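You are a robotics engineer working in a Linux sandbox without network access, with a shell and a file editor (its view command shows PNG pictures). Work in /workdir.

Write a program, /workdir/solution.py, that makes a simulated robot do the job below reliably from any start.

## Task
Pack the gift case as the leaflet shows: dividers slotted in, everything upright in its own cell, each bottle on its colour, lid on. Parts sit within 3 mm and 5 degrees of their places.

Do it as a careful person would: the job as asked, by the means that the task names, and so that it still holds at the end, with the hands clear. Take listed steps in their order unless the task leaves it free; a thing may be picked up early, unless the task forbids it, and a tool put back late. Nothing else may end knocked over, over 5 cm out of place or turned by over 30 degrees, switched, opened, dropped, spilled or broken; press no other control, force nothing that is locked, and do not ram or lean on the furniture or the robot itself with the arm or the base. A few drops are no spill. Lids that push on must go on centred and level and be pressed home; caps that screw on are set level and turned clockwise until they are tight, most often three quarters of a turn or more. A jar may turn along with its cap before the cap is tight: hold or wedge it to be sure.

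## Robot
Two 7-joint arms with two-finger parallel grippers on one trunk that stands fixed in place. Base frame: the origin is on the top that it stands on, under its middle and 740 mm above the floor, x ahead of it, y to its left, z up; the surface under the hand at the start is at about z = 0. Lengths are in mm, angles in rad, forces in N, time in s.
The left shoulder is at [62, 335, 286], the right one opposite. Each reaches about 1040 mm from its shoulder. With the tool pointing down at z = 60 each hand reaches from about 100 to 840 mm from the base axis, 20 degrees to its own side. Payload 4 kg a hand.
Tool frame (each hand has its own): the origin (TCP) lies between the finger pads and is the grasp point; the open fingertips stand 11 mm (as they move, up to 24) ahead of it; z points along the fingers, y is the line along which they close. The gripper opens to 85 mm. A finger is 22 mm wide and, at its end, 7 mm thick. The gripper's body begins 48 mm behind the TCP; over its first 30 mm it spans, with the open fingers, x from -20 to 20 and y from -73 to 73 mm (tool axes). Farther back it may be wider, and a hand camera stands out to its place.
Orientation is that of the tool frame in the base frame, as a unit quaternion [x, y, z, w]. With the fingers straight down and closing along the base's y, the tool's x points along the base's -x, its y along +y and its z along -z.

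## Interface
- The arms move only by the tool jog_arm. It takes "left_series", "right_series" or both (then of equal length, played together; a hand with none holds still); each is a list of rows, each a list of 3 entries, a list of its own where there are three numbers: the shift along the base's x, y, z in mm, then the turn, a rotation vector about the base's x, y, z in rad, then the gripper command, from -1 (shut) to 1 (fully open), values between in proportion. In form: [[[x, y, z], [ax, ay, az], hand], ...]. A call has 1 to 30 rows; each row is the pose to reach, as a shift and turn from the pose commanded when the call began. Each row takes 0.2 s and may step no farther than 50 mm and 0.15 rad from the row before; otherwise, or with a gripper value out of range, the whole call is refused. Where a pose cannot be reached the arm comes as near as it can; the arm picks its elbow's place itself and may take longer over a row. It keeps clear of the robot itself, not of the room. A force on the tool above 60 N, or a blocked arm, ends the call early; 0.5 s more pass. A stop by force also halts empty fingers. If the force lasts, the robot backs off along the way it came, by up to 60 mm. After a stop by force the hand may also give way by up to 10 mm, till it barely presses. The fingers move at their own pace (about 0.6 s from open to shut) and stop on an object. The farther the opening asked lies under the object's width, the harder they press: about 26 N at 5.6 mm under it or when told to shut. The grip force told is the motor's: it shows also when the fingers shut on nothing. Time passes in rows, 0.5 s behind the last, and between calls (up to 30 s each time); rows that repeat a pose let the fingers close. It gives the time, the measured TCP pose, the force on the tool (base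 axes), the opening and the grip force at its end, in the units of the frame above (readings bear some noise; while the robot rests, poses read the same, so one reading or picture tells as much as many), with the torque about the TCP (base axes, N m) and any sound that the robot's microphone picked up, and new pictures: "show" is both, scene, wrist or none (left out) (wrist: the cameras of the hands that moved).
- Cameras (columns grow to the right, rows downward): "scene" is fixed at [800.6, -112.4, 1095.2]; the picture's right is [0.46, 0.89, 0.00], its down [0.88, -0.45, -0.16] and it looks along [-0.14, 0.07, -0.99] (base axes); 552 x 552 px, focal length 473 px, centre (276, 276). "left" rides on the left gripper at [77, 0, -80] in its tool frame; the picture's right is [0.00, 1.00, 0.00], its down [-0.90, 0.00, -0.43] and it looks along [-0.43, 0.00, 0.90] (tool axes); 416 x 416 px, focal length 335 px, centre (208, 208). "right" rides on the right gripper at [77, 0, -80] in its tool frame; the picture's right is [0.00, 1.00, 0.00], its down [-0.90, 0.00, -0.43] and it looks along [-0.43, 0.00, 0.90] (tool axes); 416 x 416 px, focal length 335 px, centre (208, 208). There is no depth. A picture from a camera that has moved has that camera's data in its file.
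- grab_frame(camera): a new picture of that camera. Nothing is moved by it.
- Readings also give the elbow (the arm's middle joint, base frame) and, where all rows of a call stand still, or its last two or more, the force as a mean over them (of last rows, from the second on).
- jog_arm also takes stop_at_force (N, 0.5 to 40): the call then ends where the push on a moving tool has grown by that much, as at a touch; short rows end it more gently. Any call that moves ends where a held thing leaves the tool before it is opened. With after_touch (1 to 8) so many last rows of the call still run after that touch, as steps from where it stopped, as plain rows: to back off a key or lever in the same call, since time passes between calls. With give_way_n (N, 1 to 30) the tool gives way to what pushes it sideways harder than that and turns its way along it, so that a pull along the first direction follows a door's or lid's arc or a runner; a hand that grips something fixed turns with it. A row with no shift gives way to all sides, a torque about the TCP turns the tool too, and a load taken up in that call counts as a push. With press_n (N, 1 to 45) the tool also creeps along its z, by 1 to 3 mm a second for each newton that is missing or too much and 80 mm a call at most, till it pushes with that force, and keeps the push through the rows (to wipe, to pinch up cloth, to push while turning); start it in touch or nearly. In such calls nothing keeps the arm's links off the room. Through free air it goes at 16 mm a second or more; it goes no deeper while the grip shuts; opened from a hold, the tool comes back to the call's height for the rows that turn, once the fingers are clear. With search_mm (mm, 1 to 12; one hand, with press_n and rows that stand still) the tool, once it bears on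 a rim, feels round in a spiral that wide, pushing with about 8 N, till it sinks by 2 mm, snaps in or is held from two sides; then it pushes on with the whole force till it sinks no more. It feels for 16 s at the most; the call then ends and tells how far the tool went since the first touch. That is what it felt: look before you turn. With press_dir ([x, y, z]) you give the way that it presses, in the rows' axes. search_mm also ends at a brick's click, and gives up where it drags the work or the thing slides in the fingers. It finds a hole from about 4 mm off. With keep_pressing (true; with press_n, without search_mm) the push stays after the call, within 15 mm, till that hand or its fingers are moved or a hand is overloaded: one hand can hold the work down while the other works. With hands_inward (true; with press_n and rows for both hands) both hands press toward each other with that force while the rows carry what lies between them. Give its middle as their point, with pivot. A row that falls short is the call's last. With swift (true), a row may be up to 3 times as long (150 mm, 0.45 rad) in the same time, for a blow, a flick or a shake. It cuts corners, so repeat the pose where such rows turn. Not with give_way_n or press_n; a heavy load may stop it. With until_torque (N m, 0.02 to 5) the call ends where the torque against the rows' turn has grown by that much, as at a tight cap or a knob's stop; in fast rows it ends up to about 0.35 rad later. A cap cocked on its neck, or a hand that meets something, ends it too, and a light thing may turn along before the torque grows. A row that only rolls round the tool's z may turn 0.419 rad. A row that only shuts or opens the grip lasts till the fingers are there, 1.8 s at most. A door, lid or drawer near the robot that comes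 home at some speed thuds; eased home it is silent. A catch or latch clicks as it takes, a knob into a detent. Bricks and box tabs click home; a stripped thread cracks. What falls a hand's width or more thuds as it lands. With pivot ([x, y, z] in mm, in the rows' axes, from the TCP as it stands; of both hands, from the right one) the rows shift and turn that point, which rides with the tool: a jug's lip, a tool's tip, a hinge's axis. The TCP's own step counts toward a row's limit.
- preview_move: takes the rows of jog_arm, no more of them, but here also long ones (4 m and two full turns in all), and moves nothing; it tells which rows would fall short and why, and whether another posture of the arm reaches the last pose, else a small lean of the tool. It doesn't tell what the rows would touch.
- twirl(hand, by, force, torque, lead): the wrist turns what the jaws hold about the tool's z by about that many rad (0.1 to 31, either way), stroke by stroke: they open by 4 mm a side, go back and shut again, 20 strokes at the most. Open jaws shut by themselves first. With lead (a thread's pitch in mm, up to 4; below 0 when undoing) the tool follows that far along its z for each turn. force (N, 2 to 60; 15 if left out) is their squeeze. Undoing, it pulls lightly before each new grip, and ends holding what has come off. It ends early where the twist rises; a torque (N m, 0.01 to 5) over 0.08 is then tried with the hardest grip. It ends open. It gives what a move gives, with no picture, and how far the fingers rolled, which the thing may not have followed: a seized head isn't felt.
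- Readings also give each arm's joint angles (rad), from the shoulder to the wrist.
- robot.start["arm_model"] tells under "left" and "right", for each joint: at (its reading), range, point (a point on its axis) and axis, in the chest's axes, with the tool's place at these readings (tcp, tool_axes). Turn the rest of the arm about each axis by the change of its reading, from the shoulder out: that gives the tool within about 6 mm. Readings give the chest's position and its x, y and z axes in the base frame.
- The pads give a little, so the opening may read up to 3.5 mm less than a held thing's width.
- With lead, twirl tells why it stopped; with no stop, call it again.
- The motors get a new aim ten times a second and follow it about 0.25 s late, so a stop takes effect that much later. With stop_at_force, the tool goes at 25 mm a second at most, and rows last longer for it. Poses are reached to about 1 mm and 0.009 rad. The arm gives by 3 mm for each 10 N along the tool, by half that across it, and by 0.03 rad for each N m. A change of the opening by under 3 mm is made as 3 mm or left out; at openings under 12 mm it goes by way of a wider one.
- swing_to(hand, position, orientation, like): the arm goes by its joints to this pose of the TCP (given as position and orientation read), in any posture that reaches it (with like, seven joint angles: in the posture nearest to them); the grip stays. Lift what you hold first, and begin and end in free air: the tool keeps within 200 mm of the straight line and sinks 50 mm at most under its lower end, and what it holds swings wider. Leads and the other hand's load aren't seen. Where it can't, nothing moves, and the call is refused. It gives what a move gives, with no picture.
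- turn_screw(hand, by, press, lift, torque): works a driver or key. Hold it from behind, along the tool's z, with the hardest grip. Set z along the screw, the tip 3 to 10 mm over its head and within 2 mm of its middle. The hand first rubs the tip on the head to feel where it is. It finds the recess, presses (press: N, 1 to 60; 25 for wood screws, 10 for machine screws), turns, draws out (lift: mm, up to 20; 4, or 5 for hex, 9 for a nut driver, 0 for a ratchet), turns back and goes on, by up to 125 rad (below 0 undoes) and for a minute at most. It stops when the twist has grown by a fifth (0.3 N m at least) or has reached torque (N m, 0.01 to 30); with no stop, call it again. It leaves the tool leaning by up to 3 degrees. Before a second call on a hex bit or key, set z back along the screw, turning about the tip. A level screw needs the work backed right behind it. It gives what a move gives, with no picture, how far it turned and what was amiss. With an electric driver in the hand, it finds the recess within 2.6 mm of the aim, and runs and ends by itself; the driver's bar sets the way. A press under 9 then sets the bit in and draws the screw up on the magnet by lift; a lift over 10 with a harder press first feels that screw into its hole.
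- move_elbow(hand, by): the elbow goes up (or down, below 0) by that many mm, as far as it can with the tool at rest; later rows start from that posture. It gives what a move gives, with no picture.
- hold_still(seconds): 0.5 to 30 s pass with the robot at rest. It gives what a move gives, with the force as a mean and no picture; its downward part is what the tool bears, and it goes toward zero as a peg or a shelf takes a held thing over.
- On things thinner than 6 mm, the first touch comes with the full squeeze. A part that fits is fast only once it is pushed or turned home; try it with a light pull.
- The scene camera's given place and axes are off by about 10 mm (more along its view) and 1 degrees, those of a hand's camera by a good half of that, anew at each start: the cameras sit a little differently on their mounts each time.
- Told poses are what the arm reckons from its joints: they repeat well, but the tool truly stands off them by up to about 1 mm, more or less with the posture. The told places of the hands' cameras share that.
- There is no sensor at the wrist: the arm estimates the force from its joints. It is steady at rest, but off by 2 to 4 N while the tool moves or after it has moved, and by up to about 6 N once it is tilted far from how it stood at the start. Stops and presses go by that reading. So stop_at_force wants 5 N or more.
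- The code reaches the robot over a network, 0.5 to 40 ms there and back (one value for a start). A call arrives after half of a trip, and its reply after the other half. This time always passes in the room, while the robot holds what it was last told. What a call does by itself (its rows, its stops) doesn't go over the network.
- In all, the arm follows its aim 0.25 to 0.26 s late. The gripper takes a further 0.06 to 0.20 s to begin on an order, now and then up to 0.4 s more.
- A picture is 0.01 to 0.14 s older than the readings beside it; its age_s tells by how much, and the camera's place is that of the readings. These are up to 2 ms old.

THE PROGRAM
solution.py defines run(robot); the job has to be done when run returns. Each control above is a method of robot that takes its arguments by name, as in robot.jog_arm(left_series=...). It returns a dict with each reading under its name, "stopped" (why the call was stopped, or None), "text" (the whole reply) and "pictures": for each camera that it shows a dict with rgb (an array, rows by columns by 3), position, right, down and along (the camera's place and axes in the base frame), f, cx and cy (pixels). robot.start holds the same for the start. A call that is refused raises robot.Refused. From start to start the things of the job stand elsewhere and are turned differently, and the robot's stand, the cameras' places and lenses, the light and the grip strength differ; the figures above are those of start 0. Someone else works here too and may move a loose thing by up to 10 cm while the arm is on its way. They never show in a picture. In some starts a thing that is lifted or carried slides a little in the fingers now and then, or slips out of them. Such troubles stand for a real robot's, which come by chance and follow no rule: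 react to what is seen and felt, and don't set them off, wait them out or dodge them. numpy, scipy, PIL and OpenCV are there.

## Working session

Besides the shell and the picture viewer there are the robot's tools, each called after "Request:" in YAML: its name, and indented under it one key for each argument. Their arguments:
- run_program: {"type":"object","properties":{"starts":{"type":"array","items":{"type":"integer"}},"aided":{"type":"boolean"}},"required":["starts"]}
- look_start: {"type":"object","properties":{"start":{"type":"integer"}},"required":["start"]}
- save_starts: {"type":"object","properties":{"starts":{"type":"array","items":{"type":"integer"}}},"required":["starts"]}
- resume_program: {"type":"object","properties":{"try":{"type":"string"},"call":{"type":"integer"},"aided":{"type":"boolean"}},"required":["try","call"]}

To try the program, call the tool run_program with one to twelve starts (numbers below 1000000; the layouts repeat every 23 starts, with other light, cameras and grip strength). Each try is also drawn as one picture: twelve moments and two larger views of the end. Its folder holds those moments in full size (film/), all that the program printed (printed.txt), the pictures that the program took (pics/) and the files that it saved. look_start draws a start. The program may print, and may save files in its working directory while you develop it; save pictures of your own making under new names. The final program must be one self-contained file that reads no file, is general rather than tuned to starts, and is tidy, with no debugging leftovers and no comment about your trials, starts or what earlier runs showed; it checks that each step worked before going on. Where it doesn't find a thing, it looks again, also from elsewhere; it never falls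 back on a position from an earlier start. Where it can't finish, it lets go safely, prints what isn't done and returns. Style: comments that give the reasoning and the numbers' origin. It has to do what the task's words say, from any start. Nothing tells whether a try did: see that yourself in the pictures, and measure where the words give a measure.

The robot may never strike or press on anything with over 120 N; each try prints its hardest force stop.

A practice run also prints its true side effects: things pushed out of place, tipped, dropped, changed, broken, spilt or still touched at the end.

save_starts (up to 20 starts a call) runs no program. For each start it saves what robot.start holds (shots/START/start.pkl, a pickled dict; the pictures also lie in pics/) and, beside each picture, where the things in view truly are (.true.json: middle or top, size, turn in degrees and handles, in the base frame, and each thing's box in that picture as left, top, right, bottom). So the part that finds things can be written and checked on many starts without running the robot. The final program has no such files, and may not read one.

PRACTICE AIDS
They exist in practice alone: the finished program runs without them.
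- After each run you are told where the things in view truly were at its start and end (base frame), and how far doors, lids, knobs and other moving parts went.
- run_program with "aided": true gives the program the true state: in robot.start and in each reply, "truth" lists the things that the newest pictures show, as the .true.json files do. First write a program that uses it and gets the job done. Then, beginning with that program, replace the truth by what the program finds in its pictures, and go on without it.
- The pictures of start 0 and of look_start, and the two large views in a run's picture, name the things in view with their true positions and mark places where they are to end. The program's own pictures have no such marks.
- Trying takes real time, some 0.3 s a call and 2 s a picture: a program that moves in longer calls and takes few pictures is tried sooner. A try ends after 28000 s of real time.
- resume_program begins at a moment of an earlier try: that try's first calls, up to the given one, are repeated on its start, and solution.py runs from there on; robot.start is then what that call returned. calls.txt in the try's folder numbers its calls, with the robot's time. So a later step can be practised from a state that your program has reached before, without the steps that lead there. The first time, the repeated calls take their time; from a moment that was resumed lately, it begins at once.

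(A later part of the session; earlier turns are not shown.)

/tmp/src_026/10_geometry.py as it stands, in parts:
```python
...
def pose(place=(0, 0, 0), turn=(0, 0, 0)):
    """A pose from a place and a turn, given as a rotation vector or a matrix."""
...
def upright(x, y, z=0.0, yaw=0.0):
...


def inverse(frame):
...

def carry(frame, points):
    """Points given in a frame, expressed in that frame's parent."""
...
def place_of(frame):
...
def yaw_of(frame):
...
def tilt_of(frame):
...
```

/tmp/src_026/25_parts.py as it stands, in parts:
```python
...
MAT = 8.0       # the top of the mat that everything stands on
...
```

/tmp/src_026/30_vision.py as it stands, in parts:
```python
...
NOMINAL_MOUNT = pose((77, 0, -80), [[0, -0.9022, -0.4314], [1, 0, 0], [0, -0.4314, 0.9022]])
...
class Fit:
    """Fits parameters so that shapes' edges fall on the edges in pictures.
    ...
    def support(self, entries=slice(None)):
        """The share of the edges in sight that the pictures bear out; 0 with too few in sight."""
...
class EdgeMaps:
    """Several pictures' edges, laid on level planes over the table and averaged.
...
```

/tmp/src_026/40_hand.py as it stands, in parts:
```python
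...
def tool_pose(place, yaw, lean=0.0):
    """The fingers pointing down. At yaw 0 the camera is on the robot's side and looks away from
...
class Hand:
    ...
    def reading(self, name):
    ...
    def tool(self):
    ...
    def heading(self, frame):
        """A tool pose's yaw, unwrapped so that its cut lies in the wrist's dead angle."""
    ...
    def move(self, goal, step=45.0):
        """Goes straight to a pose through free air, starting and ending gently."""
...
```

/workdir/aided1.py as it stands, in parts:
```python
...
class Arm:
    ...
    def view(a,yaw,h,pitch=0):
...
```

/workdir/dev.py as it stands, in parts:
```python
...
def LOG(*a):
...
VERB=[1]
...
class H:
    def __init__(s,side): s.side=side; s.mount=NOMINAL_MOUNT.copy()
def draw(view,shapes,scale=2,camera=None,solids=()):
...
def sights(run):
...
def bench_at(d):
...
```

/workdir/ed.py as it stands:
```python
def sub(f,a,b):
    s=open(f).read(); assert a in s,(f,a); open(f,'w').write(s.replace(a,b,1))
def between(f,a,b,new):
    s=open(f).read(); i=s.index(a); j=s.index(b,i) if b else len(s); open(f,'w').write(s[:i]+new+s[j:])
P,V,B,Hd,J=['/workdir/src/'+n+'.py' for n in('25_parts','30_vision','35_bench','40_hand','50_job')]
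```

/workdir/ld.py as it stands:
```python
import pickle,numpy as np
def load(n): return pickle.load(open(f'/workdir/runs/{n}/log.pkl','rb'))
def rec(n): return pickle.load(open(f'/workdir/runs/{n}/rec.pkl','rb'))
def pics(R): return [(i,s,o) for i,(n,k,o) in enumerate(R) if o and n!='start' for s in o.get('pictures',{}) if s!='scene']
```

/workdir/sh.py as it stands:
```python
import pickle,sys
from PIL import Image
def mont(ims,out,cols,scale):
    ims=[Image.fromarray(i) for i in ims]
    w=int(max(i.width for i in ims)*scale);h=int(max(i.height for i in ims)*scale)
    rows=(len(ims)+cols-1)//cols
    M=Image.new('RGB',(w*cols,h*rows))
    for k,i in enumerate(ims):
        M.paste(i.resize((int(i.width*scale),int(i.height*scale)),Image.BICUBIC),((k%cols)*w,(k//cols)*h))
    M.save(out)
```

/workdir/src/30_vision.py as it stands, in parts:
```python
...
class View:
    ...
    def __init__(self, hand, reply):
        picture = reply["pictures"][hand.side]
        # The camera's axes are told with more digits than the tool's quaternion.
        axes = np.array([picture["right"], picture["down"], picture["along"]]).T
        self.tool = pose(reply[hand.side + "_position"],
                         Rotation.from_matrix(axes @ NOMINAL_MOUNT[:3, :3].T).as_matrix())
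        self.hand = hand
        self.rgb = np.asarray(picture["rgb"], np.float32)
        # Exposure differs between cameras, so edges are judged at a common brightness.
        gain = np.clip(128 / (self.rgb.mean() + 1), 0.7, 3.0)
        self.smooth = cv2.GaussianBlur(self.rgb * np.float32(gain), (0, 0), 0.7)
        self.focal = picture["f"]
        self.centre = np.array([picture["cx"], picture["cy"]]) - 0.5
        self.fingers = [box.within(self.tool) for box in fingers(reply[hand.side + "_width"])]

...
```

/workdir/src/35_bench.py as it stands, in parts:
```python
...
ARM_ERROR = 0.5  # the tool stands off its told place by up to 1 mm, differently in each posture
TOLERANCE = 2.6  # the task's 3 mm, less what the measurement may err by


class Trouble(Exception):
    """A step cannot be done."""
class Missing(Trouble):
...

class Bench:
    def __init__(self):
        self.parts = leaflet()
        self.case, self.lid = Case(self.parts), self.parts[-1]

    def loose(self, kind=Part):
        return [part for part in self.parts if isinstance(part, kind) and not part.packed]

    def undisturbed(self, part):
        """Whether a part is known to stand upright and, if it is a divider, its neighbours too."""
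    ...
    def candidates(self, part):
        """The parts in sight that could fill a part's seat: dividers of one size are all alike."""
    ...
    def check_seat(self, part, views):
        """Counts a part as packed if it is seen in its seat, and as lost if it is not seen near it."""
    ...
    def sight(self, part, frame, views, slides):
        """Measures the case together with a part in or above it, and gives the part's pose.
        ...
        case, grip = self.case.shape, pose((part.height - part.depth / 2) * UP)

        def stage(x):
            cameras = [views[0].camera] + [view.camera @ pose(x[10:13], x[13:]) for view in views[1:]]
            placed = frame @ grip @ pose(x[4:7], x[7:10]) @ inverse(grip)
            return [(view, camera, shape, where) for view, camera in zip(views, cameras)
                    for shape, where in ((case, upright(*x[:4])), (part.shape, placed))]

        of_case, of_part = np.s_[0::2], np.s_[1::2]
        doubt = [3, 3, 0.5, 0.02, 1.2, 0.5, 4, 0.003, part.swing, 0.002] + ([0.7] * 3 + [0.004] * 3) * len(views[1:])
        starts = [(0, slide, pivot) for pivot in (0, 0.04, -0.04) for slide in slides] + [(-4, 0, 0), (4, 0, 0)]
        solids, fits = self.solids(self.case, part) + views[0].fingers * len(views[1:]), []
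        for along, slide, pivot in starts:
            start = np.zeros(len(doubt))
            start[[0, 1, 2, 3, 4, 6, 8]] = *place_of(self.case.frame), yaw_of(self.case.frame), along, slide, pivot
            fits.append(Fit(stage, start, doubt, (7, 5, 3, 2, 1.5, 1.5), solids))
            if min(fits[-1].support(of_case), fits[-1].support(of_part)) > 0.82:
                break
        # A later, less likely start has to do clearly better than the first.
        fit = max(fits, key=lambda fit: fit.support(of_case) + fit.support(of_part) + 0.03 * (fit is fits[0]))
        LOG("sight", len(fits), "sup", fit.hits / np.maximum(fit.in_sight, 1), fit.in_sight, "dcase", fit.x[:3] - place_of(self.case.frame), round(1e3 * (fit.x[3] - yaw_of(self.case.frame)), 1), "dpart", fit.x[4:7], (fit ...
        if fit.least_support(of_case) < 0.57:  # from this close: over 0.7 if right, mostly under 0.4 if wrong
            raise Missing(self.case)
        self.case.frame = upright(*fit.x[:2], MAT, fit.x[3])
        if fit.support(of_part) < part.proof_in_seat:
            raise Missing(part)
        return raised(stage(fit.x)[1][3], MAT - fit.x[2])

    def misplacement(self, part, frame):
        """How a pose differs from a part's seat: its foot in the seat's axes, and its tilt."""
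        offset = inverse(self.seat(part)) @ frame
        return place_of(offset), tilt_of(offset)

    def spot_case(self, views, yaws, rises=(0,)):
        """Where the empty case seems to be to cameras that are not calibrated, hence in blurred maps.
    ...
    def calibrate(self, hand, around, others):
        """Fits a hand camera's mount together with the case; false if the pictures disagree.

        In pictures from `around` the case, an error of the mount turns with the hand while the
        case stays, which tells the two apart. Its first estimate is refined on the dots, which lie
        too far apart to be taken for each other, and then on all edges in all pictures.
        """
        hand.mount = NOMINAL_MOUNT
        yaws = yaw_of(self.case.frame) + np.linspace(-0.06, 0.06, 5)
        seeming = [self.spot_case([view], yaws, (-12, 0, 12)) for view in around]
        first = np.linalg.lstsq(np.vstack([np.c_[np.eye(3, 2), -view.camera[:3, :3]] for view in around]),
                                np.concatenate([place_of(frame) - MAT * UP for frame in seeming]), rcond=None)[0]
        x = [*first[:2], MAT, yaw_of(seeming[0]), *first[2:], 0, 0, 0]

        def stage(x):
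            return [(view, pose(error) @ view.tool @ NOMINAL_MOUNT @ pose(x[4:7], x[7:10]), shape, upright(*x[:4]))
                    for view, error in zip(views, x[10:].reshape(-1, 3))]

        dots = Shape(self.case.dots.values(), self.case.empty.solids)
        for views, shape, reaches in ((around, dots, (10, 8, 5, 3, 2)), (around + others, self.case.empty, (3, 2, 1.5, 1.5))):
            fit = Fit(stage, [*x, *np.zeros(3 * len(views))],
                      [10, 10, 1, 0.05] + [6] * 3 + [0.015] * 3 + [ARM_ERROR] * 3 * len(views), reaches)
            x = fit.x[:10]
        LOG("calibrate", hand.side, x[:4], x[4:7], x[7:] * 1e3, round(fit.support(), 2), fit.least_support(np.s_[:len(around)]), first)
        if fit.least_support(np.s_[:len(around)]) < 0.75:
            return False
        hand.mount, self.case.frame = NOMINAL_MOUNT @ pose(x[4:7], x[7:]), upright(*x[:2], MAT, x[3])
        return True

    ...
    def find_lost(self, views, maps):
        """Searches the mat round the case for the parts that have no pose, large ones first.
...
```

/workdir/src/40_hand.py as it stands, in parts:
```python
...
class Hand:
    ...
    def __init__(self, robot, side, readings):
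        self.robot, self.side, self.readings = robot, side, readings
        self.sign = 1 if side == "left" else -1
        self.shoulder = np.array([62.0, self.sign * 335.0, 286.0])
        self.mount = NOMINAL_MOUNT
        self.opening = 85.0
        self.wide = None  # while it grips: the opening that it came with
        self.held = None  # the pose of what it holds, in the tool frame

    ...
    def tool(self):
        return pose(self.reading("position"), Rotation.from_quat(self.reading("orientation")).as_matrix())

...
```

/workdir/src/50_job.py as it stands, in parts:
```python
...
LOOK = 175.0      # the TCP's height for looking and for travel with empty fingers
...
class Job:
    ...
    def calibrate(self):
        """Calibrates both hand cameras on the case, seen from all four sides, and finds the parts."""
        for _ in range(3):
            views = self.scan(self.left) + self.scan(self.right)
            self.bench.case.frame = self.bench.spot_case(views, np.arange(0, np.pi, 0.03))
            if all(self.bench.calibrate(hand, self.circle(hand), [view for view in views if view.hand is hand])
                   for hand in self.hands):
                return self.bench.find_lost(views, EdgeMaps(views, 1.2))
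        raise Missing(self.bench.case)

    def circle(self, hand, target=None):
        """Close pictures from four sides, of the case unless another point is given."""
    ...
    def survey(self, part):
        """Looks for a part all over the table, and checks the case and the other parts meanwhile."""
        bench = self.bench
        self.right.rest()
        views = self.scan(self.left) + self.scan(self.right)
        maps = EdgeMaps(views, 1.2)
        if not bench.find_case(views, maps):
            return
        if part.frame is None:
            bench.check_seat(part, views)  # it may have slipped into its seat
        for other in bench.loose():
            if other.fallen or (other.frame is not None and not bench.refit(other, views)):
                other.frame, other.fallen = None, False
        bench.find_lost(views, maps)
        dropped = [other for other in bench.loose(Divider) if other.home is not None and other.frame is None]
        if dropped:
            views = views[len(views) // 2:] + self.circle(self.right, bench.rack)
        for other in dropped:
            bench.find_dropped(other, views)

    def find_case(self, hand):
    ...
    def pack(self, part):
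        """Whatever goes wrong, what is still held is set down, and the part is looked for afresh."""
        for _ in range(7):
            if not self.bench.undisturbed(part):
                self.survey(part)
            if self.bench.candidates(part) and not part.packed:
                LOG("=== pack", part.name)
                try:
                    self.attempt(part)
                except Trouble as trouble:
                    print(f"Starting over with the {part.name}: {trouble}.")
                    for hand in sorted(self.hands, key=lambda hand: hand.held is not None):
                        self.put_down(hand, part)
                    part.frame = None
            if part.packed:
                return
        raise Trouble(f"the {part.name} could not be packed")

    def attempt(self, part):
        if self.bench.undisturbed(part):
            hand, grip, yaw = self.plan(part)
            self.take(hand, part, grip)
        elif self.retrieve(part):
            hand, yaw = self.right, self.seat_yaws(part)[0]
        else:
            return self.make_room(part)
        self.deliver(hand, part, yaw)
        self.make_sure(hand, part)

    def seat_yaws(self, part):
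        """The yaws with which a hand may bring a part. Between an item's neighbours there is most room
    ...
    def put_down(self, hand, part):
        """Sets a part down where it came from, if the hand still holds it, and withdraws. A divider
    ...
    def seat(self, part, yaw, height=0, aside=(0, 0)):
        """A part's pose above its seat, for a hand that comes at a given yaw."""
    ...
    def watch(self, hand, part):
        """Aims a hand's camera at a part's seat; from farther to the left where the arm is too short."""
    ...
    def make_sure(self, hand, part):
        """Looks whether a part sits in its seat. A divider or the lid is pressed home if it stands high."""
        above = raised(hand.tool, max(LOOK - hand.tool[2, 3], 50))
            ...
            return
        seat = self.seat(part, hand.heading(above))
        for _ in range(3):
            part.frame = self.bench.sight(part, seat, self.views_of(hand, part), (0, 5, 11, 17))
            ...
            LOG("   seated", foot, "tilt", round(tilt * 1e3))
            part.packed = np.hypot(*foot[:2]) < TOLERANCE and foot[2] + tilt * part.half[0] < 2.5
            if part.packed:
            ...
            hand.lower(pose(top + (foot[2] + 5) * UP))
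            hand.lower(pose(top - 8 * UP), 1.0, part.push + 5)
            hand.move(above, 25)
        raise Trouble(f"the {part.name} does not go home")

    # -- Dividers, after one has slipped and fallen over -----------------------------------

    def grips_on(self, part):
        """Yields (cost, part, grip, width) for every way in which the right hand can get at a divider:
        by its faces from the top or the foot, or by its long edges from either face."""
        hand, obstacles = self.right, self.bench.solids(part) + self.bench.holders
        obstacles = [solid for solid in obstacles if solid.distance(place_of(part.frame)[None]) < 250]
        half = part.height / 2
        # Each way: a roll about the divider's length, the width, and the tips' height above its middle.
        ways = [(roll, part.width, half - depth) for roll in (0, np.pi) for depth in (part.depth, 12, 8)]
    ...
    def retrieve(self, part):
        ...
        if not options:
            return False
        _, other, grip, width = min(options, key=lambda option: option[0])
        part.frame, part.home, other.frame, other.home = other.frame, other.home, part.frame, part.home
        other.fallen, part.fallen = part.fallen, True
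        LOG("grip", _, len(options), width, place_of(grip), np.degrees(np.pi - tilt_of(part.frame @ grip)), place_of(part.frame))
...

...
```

```bash
cd /workdir && cp -r src /tmp/src_029 && python - <<'E'
from ed import *
between(B,'''        of_case, of_part = np.s_[0::2], np.s_[1::2]''','''        LOG("sight"''','''        of_case, of_part = np.s_[0::2], np.s_[1::2]
        doubt = [3, 3, 0.5, 0.02, 1.2, 0.5, 4, 0.003, part.swing, 0.002] + ([0.7] * 3 + [0.004] * 3) * len(views[1:])
        solids = self.solids(self.case, part) + views[0].fingers * len(views[1:])

        def fit_from(place, along=0, slide=0, pivot=0, reaches=(7, 5, 3, 2, 1.5, 1.5)):
            start = np.zeros(len(doubt))
            start[[0, 1, 2, 3, 4, 6, 8]] = *place[:2], MAT, yaw_of(self.case.frame), along, slide, pivot
            return Fit(stage, start, doubt, reaches, solids)

        def merit(fit):
            return fit.support(of_case) + fit.support(of_part)

        # A wide search follows what has moved; a narrow one is not drawn to a stronger edge close by.
        place = place_of(self.case.frame)
        fit = max(fit_from(place), fit_from(place, reaches=(2.5, 2, 1.5, 1.5)), key=merit)
        n = 1
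        if fit.support(of_case) < GOOD:  # the dividers' one face may have been taken for their other
            n += 10
            shifts = [(3, 0, 0), (-3, 0, 0), (0, 3, 0), (0, -3, 0)]
            fit = better(fit, [fit_from(carry(self.case.frame, shift)) for shift in shifts],
                         lambda fit: fit.hits[of_case].sum(), 15)
        if fit.support(of_part) < GOOD:
            n += 100
            starts = [*product([0], slides, (0, 0.04, -0.04)), (-4, 0, 0), (4, 0, 0)]
            fit = better(fit, [fit_from(fit.x, *start) for start in starts], merit, 0.06)
''')
sub(B,'LOG("sight", len(fits),','LOG("sight", n,')
sub(B,'''TOLERANCE = 2.6  # the task's 3 mm, less what the measurement may err by
''','''TOLERANCE = 2.6  # the task's 3 mm, less what the measurement may err by
GOOD = 0.85      # from close by, a fit that has mistaken one edge for another finds a smaller share
''')
sub(B,'''class Bench:''','''def better(first, others, merit, margin):
    """The best of several fits. The others are less likely, so they must beat the first by a margin."""
    return max([first, *others], key=lambda fit: merit(fit) + margin * (fit is first))


class Bench:''')
# the arms' common frame
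sub(B,'''"""Fits a hand camera's mount together with the case; false if the pictures disagree.''','''"""Fits a hand camera's mount, and gives the case's pose; None if the pictures disagree.''')
sub(B,'''            return False
        hand.mount, self.case.frame = NOMINAL_MOUNT @ pose(x[4:7], x[7:]), upright(*x[:2], MAT, x[3])
        return True
''','''            return None
        hand.mount = NOMINAL_MOUNT @ pose(x[4:7], x[7:])
        return upright(*x[:2], MAT, x[3])
''')
between(J,'''            if all(self.bench.calibrate(hand''','''        raise Missing(self.bench.case)''','''            cases = [self.bench.calibrate(hand, self.circle(hand), [view for view in views if view.hand is hand])
                     for hand in self.hands]
            if all(case is not None for case in cases):
                # The arms may disagree by over 2 mm on where the case is, so both are shifted to their mean.
                middle = np.mean([place_of(case) for case in cases], 0)
                for hand, case in zip(self.hands, cases):
                    hand.offset = middle - place_of(case)
                self.bench.case.frame = upright(*middle, yaw_of(cases[0]))
                return self.bench.find_lost(views, EdgeMaps(views, 1.2))
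''')
sub(Hd,'''        self.mount = NOMINAL_MOUNT
''','''        self.mount, self.offset = NOMINAL_MOUNT, np.zeros(3)  # the camera's and the arm's calibration
''')
sub(Hd,'''        return pose(self.reading("position"), Rotation''','''        return pose(self.reading("position") + self.offset, Rotation''')
sub(V,'''pose(reply[hand.side + "_position"],''','''pose(reply[hand.side + "_position"] + hand.offset,''')
# seat checks
sub(J,'''        maps = EdgeMaps(views, 1.2)
        if not bench.find_case(views, maps):
            return
        if part.frame is None:
            bench.check_seat(part, views)  # it may have slipped into its seat
''','''        maps = EdgeMaps(views, 1.2)
        if part.frame is None:
            bench.check_seat(part, views)  # it may have slipped into its seat
        if not bench.find_case(views, maps):
            return
''')
between(J,'''        for _ in range(7):
            if not self.bench.undisturbed''','''        if self.bench.undisturbed(part):
            hand, grip, yaw''','''        for _ in range(7):
            try:
                if not part.packed:
                    self.attempt(part)
            except Trouble as trouble:
                print(f"Starting over with the {part.name}: {trouble}.")
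                for hand in sorted(self.hands, key=lambda hand: hand.held is not None):
                    self.put_down(hand, part)
                part.frame = None
            if part.packed:
                return
        raise Trouble(f"the {part.name} could not be packed")

    def attempt(self, part):
        if not self.bench.undisturbed(part):
            self.survey(part)
        if part.packed:
            return self.revisit(part)
        if not self.bench.candidates(part):
            raise Missing(part)
        LOG("=== pack", part.name)
''')
sub(J,'''        seat = self.seat(part, hand.heading(above))
        for _ in range(3):''','''        seat, felt = self.seat(part, hand.heading(above)), np.inf
        for _ in range(4):''')
sub(J,"and foot[2] + tilt * part.half[0] < 2.5","and min(foot[2], felt) + tilt * part.half[0] < 2.5")
sub(J,'''part.push + 5)
            hand.move(above, 25)
        raise Trouble(f"the {part.name} does not go home")
''','''part.push + 5)
            felt = hand.tool[2, 3] - top[2]  # touch tells the height more surely than pictures do
            hand.move(above, 25)
        raise Trouble(f"the {part.name} does not go home")

    def revisit(self, part):
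        """A divider or the lid that is found in its seat may still stand high."""
        if not isinstance(part, Item):
            part.packed = False
            self.right.move(tool_pose((*place_of(self.bench.seat(part))[:2], LOOK), self.seat_yaws(part)[0]))
            self.watch(self.left, part)
            self.make_sure(self.right, part)
''')
sub('/workdir/dev.py',"s.mount=NOMINAL_MOUNT.copy()","s.mount=NOMINAL_MOUNT.copy(); s.offset=np.zeros(3)")
E
cat > t47.py <<'E'
from dev import *
import dev
VERB.clear()
run=sys.argv[1]
S,Vw=sights(run); out=[]; last=[None]
def L(*a):
    if a[0]=='sight': last[0]=a
dev.LOG=L
t0=time.time()
for k,d in enumerate(S[:70]):
    b,part=bench_at(d); views=[Vw[i] for i in d['views']]
    rec=None if d['res'] is None else place_of(inverse(d['case']@part.seat)@d['res'])
    try:
        f=b.sight(part,d['frame'],views,(0,-4,-8) if d['caller']=='measure' else (0,5,11,17)); foot,tilt=b.misplacement(part,f)
    except Missing as e: foot=tilt=None
    out.append(dict(k=k,name=part.name,caller=d['caller'],rec=rec,foot=foot,tilt=tilt,rtilt=None if rec is None else tilt_of(d['res']),n=last[0][1],sup=last[0][3],ins=last[0][4]))
pickle.dump(out,open(f'runs/{run}/new.pkl','wb')); print(run,time.time()-t0)
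E
time (ls -d runs/028_* runs/029_* | sed 's#runs/##' | OMP_NUM_THREADS=1 OPENBLAS_NUM_THREADS=1 timeout 570 xargs -P2 -n1 python t47.py)
```

```text
028_start104 63.527446269989014
028_start105 77.68374228477478
028_start106 90.00950813293457
028_start108 56.247910022735596
028_start109 13.364011764526367
028_start107 184.44635391235352
029_start114 49.43996548652649
029_start110 91.54100155830383
029_start115 69.61423921585083
029_start121 78.78226613998413
029_start124 45.5051052570343
029_start125 57.442009687423706
029_start126 89.99892568588257
real	9m30.009s
user	15m53.072s
sys	0m2.067s
```

```bash
cd /workdir && ls && ls runs | tail -30 && cat t47.py && wc -l src/*
```

```text
aided0.py
aided1.py
ba0.py
cal.pkl
cal2.pkl
cal3.pkl
cap.py
col.pkl
dev.py
devwrap.py
e1.py
e2.py
e3.py
e4.py
e5.py
e6.py
e7.py
e8.py
e9.py
e_state.py
ed.py
geo.py
ld.py
lg.py
mk.py
montage.py
mot.py
pics
runs
sh.py
shots
show.py
sm.py
solution.py
src
st.py
start0
t1.py
t10.py
t11.py
t12.py
t13.py
t14.py
t15.py
t16.py
t17.py
t18.py
t19.py
t2.py
t20.py
t21.py
t22.py
t23.py
t24.py
t25.py
t26.py
t3.py
t30.py
t31.py
t32.py
t33.py
t34.py
t35.py
t36.py
t37.py
t38.py
t39.py
t4.py
t40.py
t41.py
t42.py
t43.py
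t44.py
t45.py
t46.py
t47.py
t5.py
t6.py
t7.py
t8.py
t9.py
v
xs.py
018_start102
019_start103
020_start103
021_start103
022_start103
023_start103
024_start1
024_start2
024_start3
024_start4
025_start3
025_start4
025_start6
025_start7
026_start1
027_start7
028_start104
028_start105
028_start106
028_start107
028_start108
028_start109
029_start110
029_start114
029_start115
029_start121
029_start124
029_start125
029_start126
029_start132
from dev import *
import dev
VERB.clear()
run=sys.argv[1]
S,Vw=sights(run); out=[]; last=[None]
def L(*a):
    if a[0]=='sight': last[0]=a
dev.LOG=L
t0=time.time()
for k,d in enumerate(S[:70]):
    b,part=bench_at(d); views=[Vw[i] for i in d['views']]
    rec=None if d['res'] is None else place_of(inverse(d['case']@part.seat)@d['res'])
    try:
        f=b.sight(part,d['frame'],views,(0,-4,-8) if d['caller']=='measure' else (0,5,11,17)); foot,tilt=b.misplacement(part,f)
    except Missing as e: foot=tilt=None
    out.append(dict(k=k,name=part.name,caller=d['caller'],rec=rec,foot=foot,tilt=tilt,rtilt=None if rec is None else tilt_of(d['res']),n=last[0][1],sup=last[0][3],ins=last[0][4]))
pickle.dump(out,open(f'runs/{run}/new.pkl','wb')); print(run,time.time()-t0)
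   69 src/10_geometry.py
  104 src/20_shapes.py
  211 src/25_parts.py
  215 src/30_vision.py
  300 src/35_bench.py
  198 src/40_hand.py
  464 src/50_job.py
 1561 total
```

```bash
cd /workdir && cat src/10_geometry* src/20_shapes* src/25_parts*
```

```text
from itertools import product

import cv2
import numpy as np
from scipy.optimize import linear_sum_assignment
from scipy.spatial.transform import Rotation

# ------------------------------------------------------------------------------------------
# Poses: 4 x 4 matrices, in mm and rad
# ------------------------------------------------------------------------------------------

UP = np.array([0.0, 0.0, 1.0])


def pose(place=(0, 0, 0), turn=(0, 0, 0)):
    """A pose from a place and a turn, given as a rotation vector or a matrix."""
    turn = np.array(turn, float)
    result = np.eye(4)
    result[:3, :3] = turn if turn.ndim == 2 else cv2.Rodrigues(turn)[0]
    result[:3, 3] = place
    return result


def upright(x, y, z=0.0, yaw=0.0):
    return pose((x, y, z), (0, 0, yaw))


def inverse(frame):
    return pose(-frame[:3, 3] @ frame[:3, :3], frame[:3, :3].T)


def carry(frame, points):
    """Points given in a frame, expressed in that frame's parent."""
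    return np.asarray(points, float) @ frame[:3, :3].T + frame[:3, 3]


def place_of(frame):
    return frame[:3, 3].copy()


def yaw_of(frame):
    return np.arctan2(frame[1, 0], frame[0, 0])


def turn_between(start, end):
    """The rotation vector, in base axes, that turns one frame's axes into the other's."""
    return Rotation.from_matrix(end[:3, :3] @ start[:3, :3].T).as_rotvec()


def raised(frame, by):
    return pose(by * UP) @ frame


def backed(tool, by):
    """A tool pose, drawn back along its fingers."""
    return tool @ pose(-by * UP)


def tilt_of(frame):
    return np.arccos(np.clip(frame[2, 2], -1, 1))


def wrap(angle, period=2 * np.pi):
    return (angle + period / 2) % period - period / 2


def unit(vectors):
    return vectors / (np.linalg.norm(vectors, axis=-1, keepdims=True) + 1e-12)


# ------------------------------------------------------------------------------------------
# Shapes: the edges that a camera can see of a thing, and the solids that hide other edges
# ------------------------------------------------------------------------------------------

def line(start, end, step=3.0):
    """Samples along an edge: rows of a point and the edge's direction there."""
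    start, end = np.array(start, float), np.array(end, float)
    count = max(2, round(np.linalg.norm(end - start) / step))
    points = start + np.outer((np.arange(count) + 0.5) / count, end - start)
    return np.hstack([points, np.tile(unit(end - start), (count, 1))])


def circle(x, y, z, radius, count=32):
    angle = np.arange(count) * 2 * np.pi / count
    cos, sin = np.cos(angle), np.sin(angle)
    return np.c_[x + radius * cos, y + radius * sin, 0 * cos + z, -sin, cos, 0 * cos]


def rectangle(half_x, half_y, z, step=3.0):
    corners = [(-half_x, -half_y, z), (half_x, -half_y, z), (half_x, half_y, z), (-half_x, half_y, z)]
    return np.vstack([line(corners[k - 1], corners[k], step) for k in range(4)])


def moved(frame, edges):
    return np.hstack([carry(frame, edges[:, :3]), edges[:, 3:] @ frame[:3, :3].T])


class Box:
    """A solid between two corners of a frame."""

    def __init__(self, low, high, frame=np.eye(4)):
        self.low, self.high, self.frame = np.minimum(low, high), np.maximum(low, high), frame
        self.middle = carry(frame, (self.low + self.high) / 2)

    def within(self, frame):
        return Box(self.low, self.high, frame @ self.frame)

    def grown(self, by):
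        return Box(self.low - by, self.high + by, self.frame)

    def span(self, start, step):
        """Where lines start + t * step, in the box's own frame, enter and leave it."""
        step = np.where(abs(step) < 1e-9, 1e-9, step)
        one, other = (self.low - start) / step, (self.high - start) / step
        return np.minimum(one, other).max(1), np.maximum(one, other).min(1)

    def distance(self, points):
        """From the nearest of some points to the box; below 0 if that point lies inside."""
        own = carry(inverse(self.frame), points)
        beyond = np.maximum(self.low - own, own - self.high)
        return (np.linalg.norm(np.maximum(beyond, 0), axis=1) + np.minimum(beyond.max(1), 0)).min()

    def hides(self, points, eye):
        """Whether the lines from points to an eye run through the solid for more than a graze."""
        own = inverse(self.frame)
        start = carry(own, points)
        enter, leave = self.span(start, unit(carry(own, eye) - start))
        return np.minimum(leave, np.linalg.norm(points - eye, axis=1)) - np.maximum(enter, 0) > 1.0


class Cylinder(Box):
    """A solid round a frame's z axis."""

    def __init__(self, radius, bottom, top, frame=np.eye(4)):
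        super().__init__((-radius, -radius, bottom), (radius, radius, top), frame)

    def within(self, frame):
        return Cylinder(self.high[0], self.low[2], self.high[2], frame @ self.frame)

    def span(self, start, step):
        enter, leave = super().span(start, step)
        a = (step[:, :2] ** 2).sum(1) + 1e-12
        middle = -(start[:, :2] * step[:, :2]).sum(1) / a
        square = middle ** 2 - ((start[:, :2] ** 2).sum(1) - self.high[0] ** 2) / a
        half = np.sqrt(np.maximum(square, 0))
        return np.maximum(enter, middle - half), np.minimum(leave, middle + half)


class Shape:
    """A rigid thing in its own frame. Its `outline` edges are rounded or faint, so they count
    only where they stand out against the background."""

    def __init__(self, edges, solids=(), outline=()):
        self.edges, self.solids = np.vstack([*edges, *outline]), list(solids)
        self.outline = np.arange(len(self.edges)) >= sum(map(len, edges))

    def within(self, frame):
        edges = moved(frame, self.edges)
        return Shape([edges[~self.outline]], [solid.within(frame) for solid in self.solids],
                     [edges[self.outline]])

    def __add__(self, other):
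        return Shape([self.edges[~self.outline], other.edges[~other.outline]], self.solids + other.solids,
                     [self.edges[self.outline], other.edges[other.outline]])

    def shows(self, eye):
        """Which edges count from a viewpoint that is given in the shape's frame."""
        shown = np.ones(len(self.edges), bool)
        points = self.edges[self.outline, :3]
        for solid in self.solids if len(points) else ():
            shown[self.outline] &= ~solid.hides(points, 2 * points - eye)
        return shown


# ------------------------------------------------------------------------------------------
# The parts. Sizes in mm are measured on the parts themselves. Each part's frame lies in the
# middle of its foot, with x along its length and z up.
# ------------------------------------------------------------------------------------------

MAT = 8.0       # the top of the mat that everything stands on
FLOOR = 6.0     # the case's floor, above its foot
SHOULDER = 28.0  # the step that the lid comes to rest on
RIM = 50.0
PITCH = 45.0    # from cell to cell
CROSSINGS = PITCH * np.array([-1.5, -0.5, 0.5, 1.5])  # the short dividers' places along the case
DIVIDER_HEIGHT = 56.0
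HOLDER = 14.0   # the height of the blocks that the dividers stand between
SIDES = (-1, 1)


def split(half, gaps, clear):
    """The stretches of -half..half that stay `clear` away from each gap."""
    ends = [-half, *[gap + side * clear for gap in gaps for side in SIDES], half]
    return list(zip(ends[::2], ends[1::2]))


def case_shape(dots):
    """Inner walls 222 x 87 with grooves 3.8 wide, a bevelled rim, a lip of 237 x 102 that takes
    the lid, and a body of 244 x 109."""
    edges = [*dots, rectangle(111, 43.5, FLOOR, 6)]
    solids = [Box((-122, -54.5, 0), (122, 54.5, FLOOR - 0.5))]
    for side in SIDES:
        for offset in (-1.9, 1.9):
            feet = [(x + offset, side * 43.5) for x in CROSSINGS] + [(side * 111, offset)]
            edges += [line((*foot, FLOOR + 3), (*foot, RIM - 6), 4) for foot in feet]
        for inner, outer, top in ((0, 11, SHOULDER), (0, 7.3, RIM - 9), (0, 5.2, RIM - 3), (1.1, 5.2, RIM - 0.5)):
            solids += [Box((-111 - outer, side * (43.5 + inner), 0), (111 + outer, side * (43.5 + outer), top)),
                       Box((side * (111 + inner), -43.5 - outer, 0), (side * (111 + outer), 43.5 + outer, top))]
    outline = [rectangle(111 + out, 43.5 + out, z, 4)
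               for out, z in ((5.2, RIM - 0.5), (7.3, RIM - 9), (10.9, SHOULDER), (10.9, 0))]
    return Shape(edges, solids, outline)


def divider_shape(half, slots, slots_up):
    """A board 3 thick. Its slots are 3.8 wide and reach half way; on their side all corners
    are tapered over 6 mm, which the edges leave out."""
    top = DIVIDER_HEIGHT
    slotted, plain, inward = (top, 0, -1) if slots_up else (0, top, 1)
    edges = []
    for y in (-1.5, 1.5):
        edges.append(line((-half, y, plain), (half, y, plain)))
        edges += [line((a, y, slotted), (b, y, slotted)) for a, b in split(half - 3, slots, 5)]
        edges += [line((side * half, y, plain), (side * half, y, slotted + 6 * inward), 2) for side in SIDES]
        edges += [line((x + side * 1.9, y, top / 2), (x + side * 1.9, y, slotted + 6 * inward))
                  for x in slots for side in SIDES]
    edges += [line((side * half, -1, plain), (side * half, 1, plain)) for side in SIDES]
    return Shape(edges, [Box((-half, -1.5, 0), (half, 1.5, top))])


def lid_shape():
    """A box of 244 x 109 x 78, with a handle of 70 x 14 x 18 whose edges are rounded."""
    corners = [line((a * 122, b * 54.5, 0), (a * 122, b * 54.5, 78)) for a in SIDES for b in SIDES]
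    return Shape([rectangle(122, 54.5, 78), rectangle(122, 54.5, 0), *corners],
                 [Box((-122, -54.5, 0), (122, 54.5, 78)), Box((-35, -7, 78), (35, 7, 96))])


class Thing:
    """Something on the mat. `marks` are the level edges that it is searched by, and `half` is
    half the size of its footprint."""

    proof = 0.55    # the share of its edges that must be found for it to count as seen
    ground = MAT    # the height that it stands at
    frame = None    # where it was last seen
    fallen = False  # whether it then lay or leaned


class Case(Thing):
    """The case with what is packed in it. Bottles hide its dots, but the dividers' tops stay in sight."""

    name, half = "case", np.array([122, 54.5])
    proof = 0.65  # in its grain, even a wrong pose finds half of the edges

    def __init__(self, parts):
        self.parts = parts
        self.dots = {part: circle(*place_of(part.seat), 15.7) for part in parts
                     if isinstance(part, Item) and part.name != "measure"}
        self.empty = case_shape(self.dots.values())

    @property
    def shape(self):
        return sum((Shape([part.top], part.shape.solids).within(part.seat) for part in self.parts if part.packed),
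                   self.empty)

    @property
    def marks(self):
        return np.vstack([rectangle(114, 46.5, RIM, 2), *[dot for part, dot in self.dots.items() if not part.packed],
                          *[moved(part.seat, part.top) for part in self.parts if part.packed]])


class Part(Thing):
    """A thing to pack. Heights of its foot count from its seat, which is a pose in the case."""

    depth = 16     # from its top down to the fingertips
    release = 0    # the height that it is lowered to before the fingers let go
    push = 10      # N; well above the 2 to 4 N by which the force reading errs
    aim = 0.6      # how closely it is lined up: a cell leaves a bottle 1.5 mm a side
    squeeze = 0    # the opening asked for in order to hold it
    swing = 0.04   # how far it is apt to pivot between the fingers
    proof_in_seat = 0.5
    top = np.zeros((0, 6))  # the edges that it adds to the case's
    home = None    # a divider's pose in its holder
    packed = False

    def __init__(self, name, shape, marks, half, seat):
        self.name, self.shape, self.seat = name, shape, seat
        self.marks, self.half = np.vstack(marks), np.array(half, float)

    @property
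    def grip(self):
        """Where the TCP is when it is held from above."""
        return (self.height - self.depth + fingertip(self.width)) * UP

    def facing(self, frame, yaw):
        """The same pose or its half turn, whichever has its x axis nearer to a yaw."""
        return frame @ upright(0, 0, 0, np.pi * np.round((yaw - yaw_of(frame)) / np.pi))


class Divider(Part):
    height, width, opening = DIVIDER_HEIGHT, 3, 14  # the lid may stand just 25 mm from a divider
    aim = 0.35                                      # the grooves leave it 0.5 mm at each end
    entry, entered = RIM - FLOOR, RIM - FLOOR - 6   # it first meets the case; it is in the grooves

    def __init__(self, name, half, slots, slots_up, blocks, seat):
        marks = [line((-half, y, self.height), (half, y, self.height), 2) for y in (-1.5, 1.5)]
        # Crosswise marks beyond the ends count against an edge that runs on.
        marks += [line((side * x, -2, self.height), (side * x, 2, self.height), 1.5)
                  for side in SIDES for x in np.arange(half, half + 12, 3)]
        super().__init__(name, divider_shape(half, slots, slots_up), marks, (half, 1.5), seat)
        self.top = self.shape.edges[self.shape.edges[:, 2] == self.height]
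        self.holder = [Box((side * blocks - 6, -8, 0), (side * blocks + 6, 8, HOLDER)) for side in SIDES]


class LongDivider(Divider):
    def __init__(self):
        super().__init__("long divider", 113.5, CROSSINGS, True, 75, upright(0, 0, FLOOR))


class ShortDivider(Divider):
    """It is held right over the crossing, so the fingertips must stop above the long divider.
    From there it slides down its grooves."""

    entry, release = DIVIDER_HEIGHT, Part.depth + 1

    def __init__(self, number, x):
        super().__init__(f"short divider {number}", 46, [0], False, 25, upright(x, 0, FLOOR, np.pi / 2))


class Item(Part):
    """A bottle, the tube or the measure, as a stack of cylinders (radius, bottom, top). All three
    end in a top of 28 mm: a cap or cork with a chamfer of 1 mm, or the measure's sharp rim."""

    width, opening = 28, 40
    entry, entered = DIVIDER_HEIGHT, RIM - FLOOR - 6
    swing = 0.008  # it hangs plumb under the grip

    def __init__(self, name, column, row, stack, colours, hollow=False):
        self.height, self.colours = stack[-1][2] + 1, colours
        top = [circle(0, 0, self.height - 0.3, radius) for radius in (11.5, 14.5)] if hollow else [
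            circle(0, 0, self.height - 0.5, 13.7)]
        outline = [circle(0, 0, z, radius, 48) for radius, low, high in stack
                   for z in np.linspace(low, high, round((high - low) / 3) + 1)]
        solids = [Cylinder(radius - 0.1, low, high) for radius, low, high in stack]
        super().__init__(name, Shape(top, [*solids, Cylinder(10, 0, self.height - 1)], outline),
                         [circle(0, 0, self.height, 14, 64)], (stack[0][0],) * 2,
                         upright(column * PITCH, row * PITCH / 2, FLOOR))

    def facing(self, frame, yaw):
        return upright(*place_of(frame), yaw)


class Tube(Item):
    """Card and cork, which the full grip would crush."""

    squeeze = Item.width - 2.5  # about 7 N


class Lid(Part):
    height, width, opening = 96, 14, 36
    entry, entered = RIM - SHOULDER, RIM - SHOULDER - 6
    proof_in_seat = 0.7      # the open case alone bears out half of its edges
    release, push = -10, 20  # it is pressed home; the arm gives by 6 mm under that force

    def __init__(self):
        super().__init__("lid", lid_shape(), [rectangle(122, 54.5, 78), rectangle(35, 7, 94, 1)], (122, 54.5),
                         upright(0, 0, SHOULDER))


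def leaflet():
    """The parts in the leaflet's order. Row 1 is the one with the black dot. The colours are
    those of an item's side and of its top in an evenly exposed picture."""
    parts = [LongDivider()] + [ShortDivider(k + 1, x) for k, x in enumerate(CROSSINGS)]
    parts += [Item("measure", 0, -1, [(18, 0, 1), (14.5, 69, 85)], [(86, 88, 90), (200, 200, 200)], True),
              Tube("recipe tube", 0, 1, [(16.6, 1, 67), (14, 72, 89)], [(30, 30, 30), (210, 175, 130)])]
    parts += [Item(name + " bottle", column, row, [(19.5, 4, 62), (14, 77, 93)], colours)
              for name, column, row, *colours in (
                  ("green", 2, 1, (48, 78, 51), (100, 180, 120)),
                  ("yellow", 1, 1, (131, 118, 40), (250, 245, 115)),
                  ("orange", -1, 1, (160, 93, 46), (250, 165, 85)),
                  ("red", -2, 1, (106, 44, 46), (220, 92, 100)),
                  ("blue", 2, -1, (79, 91, 140), (135, 162, 245)),
                  ("purple", 1, -1, (73, 44, 71), (145, 90, 155)),
                  ("brown", -1, -1, (81, 57, 45), (168, 112, 90)),
                  ("cream", -2, -1, (134, 123, 106), (252, 248, 228)))]
    return parts + [Lid()]
```

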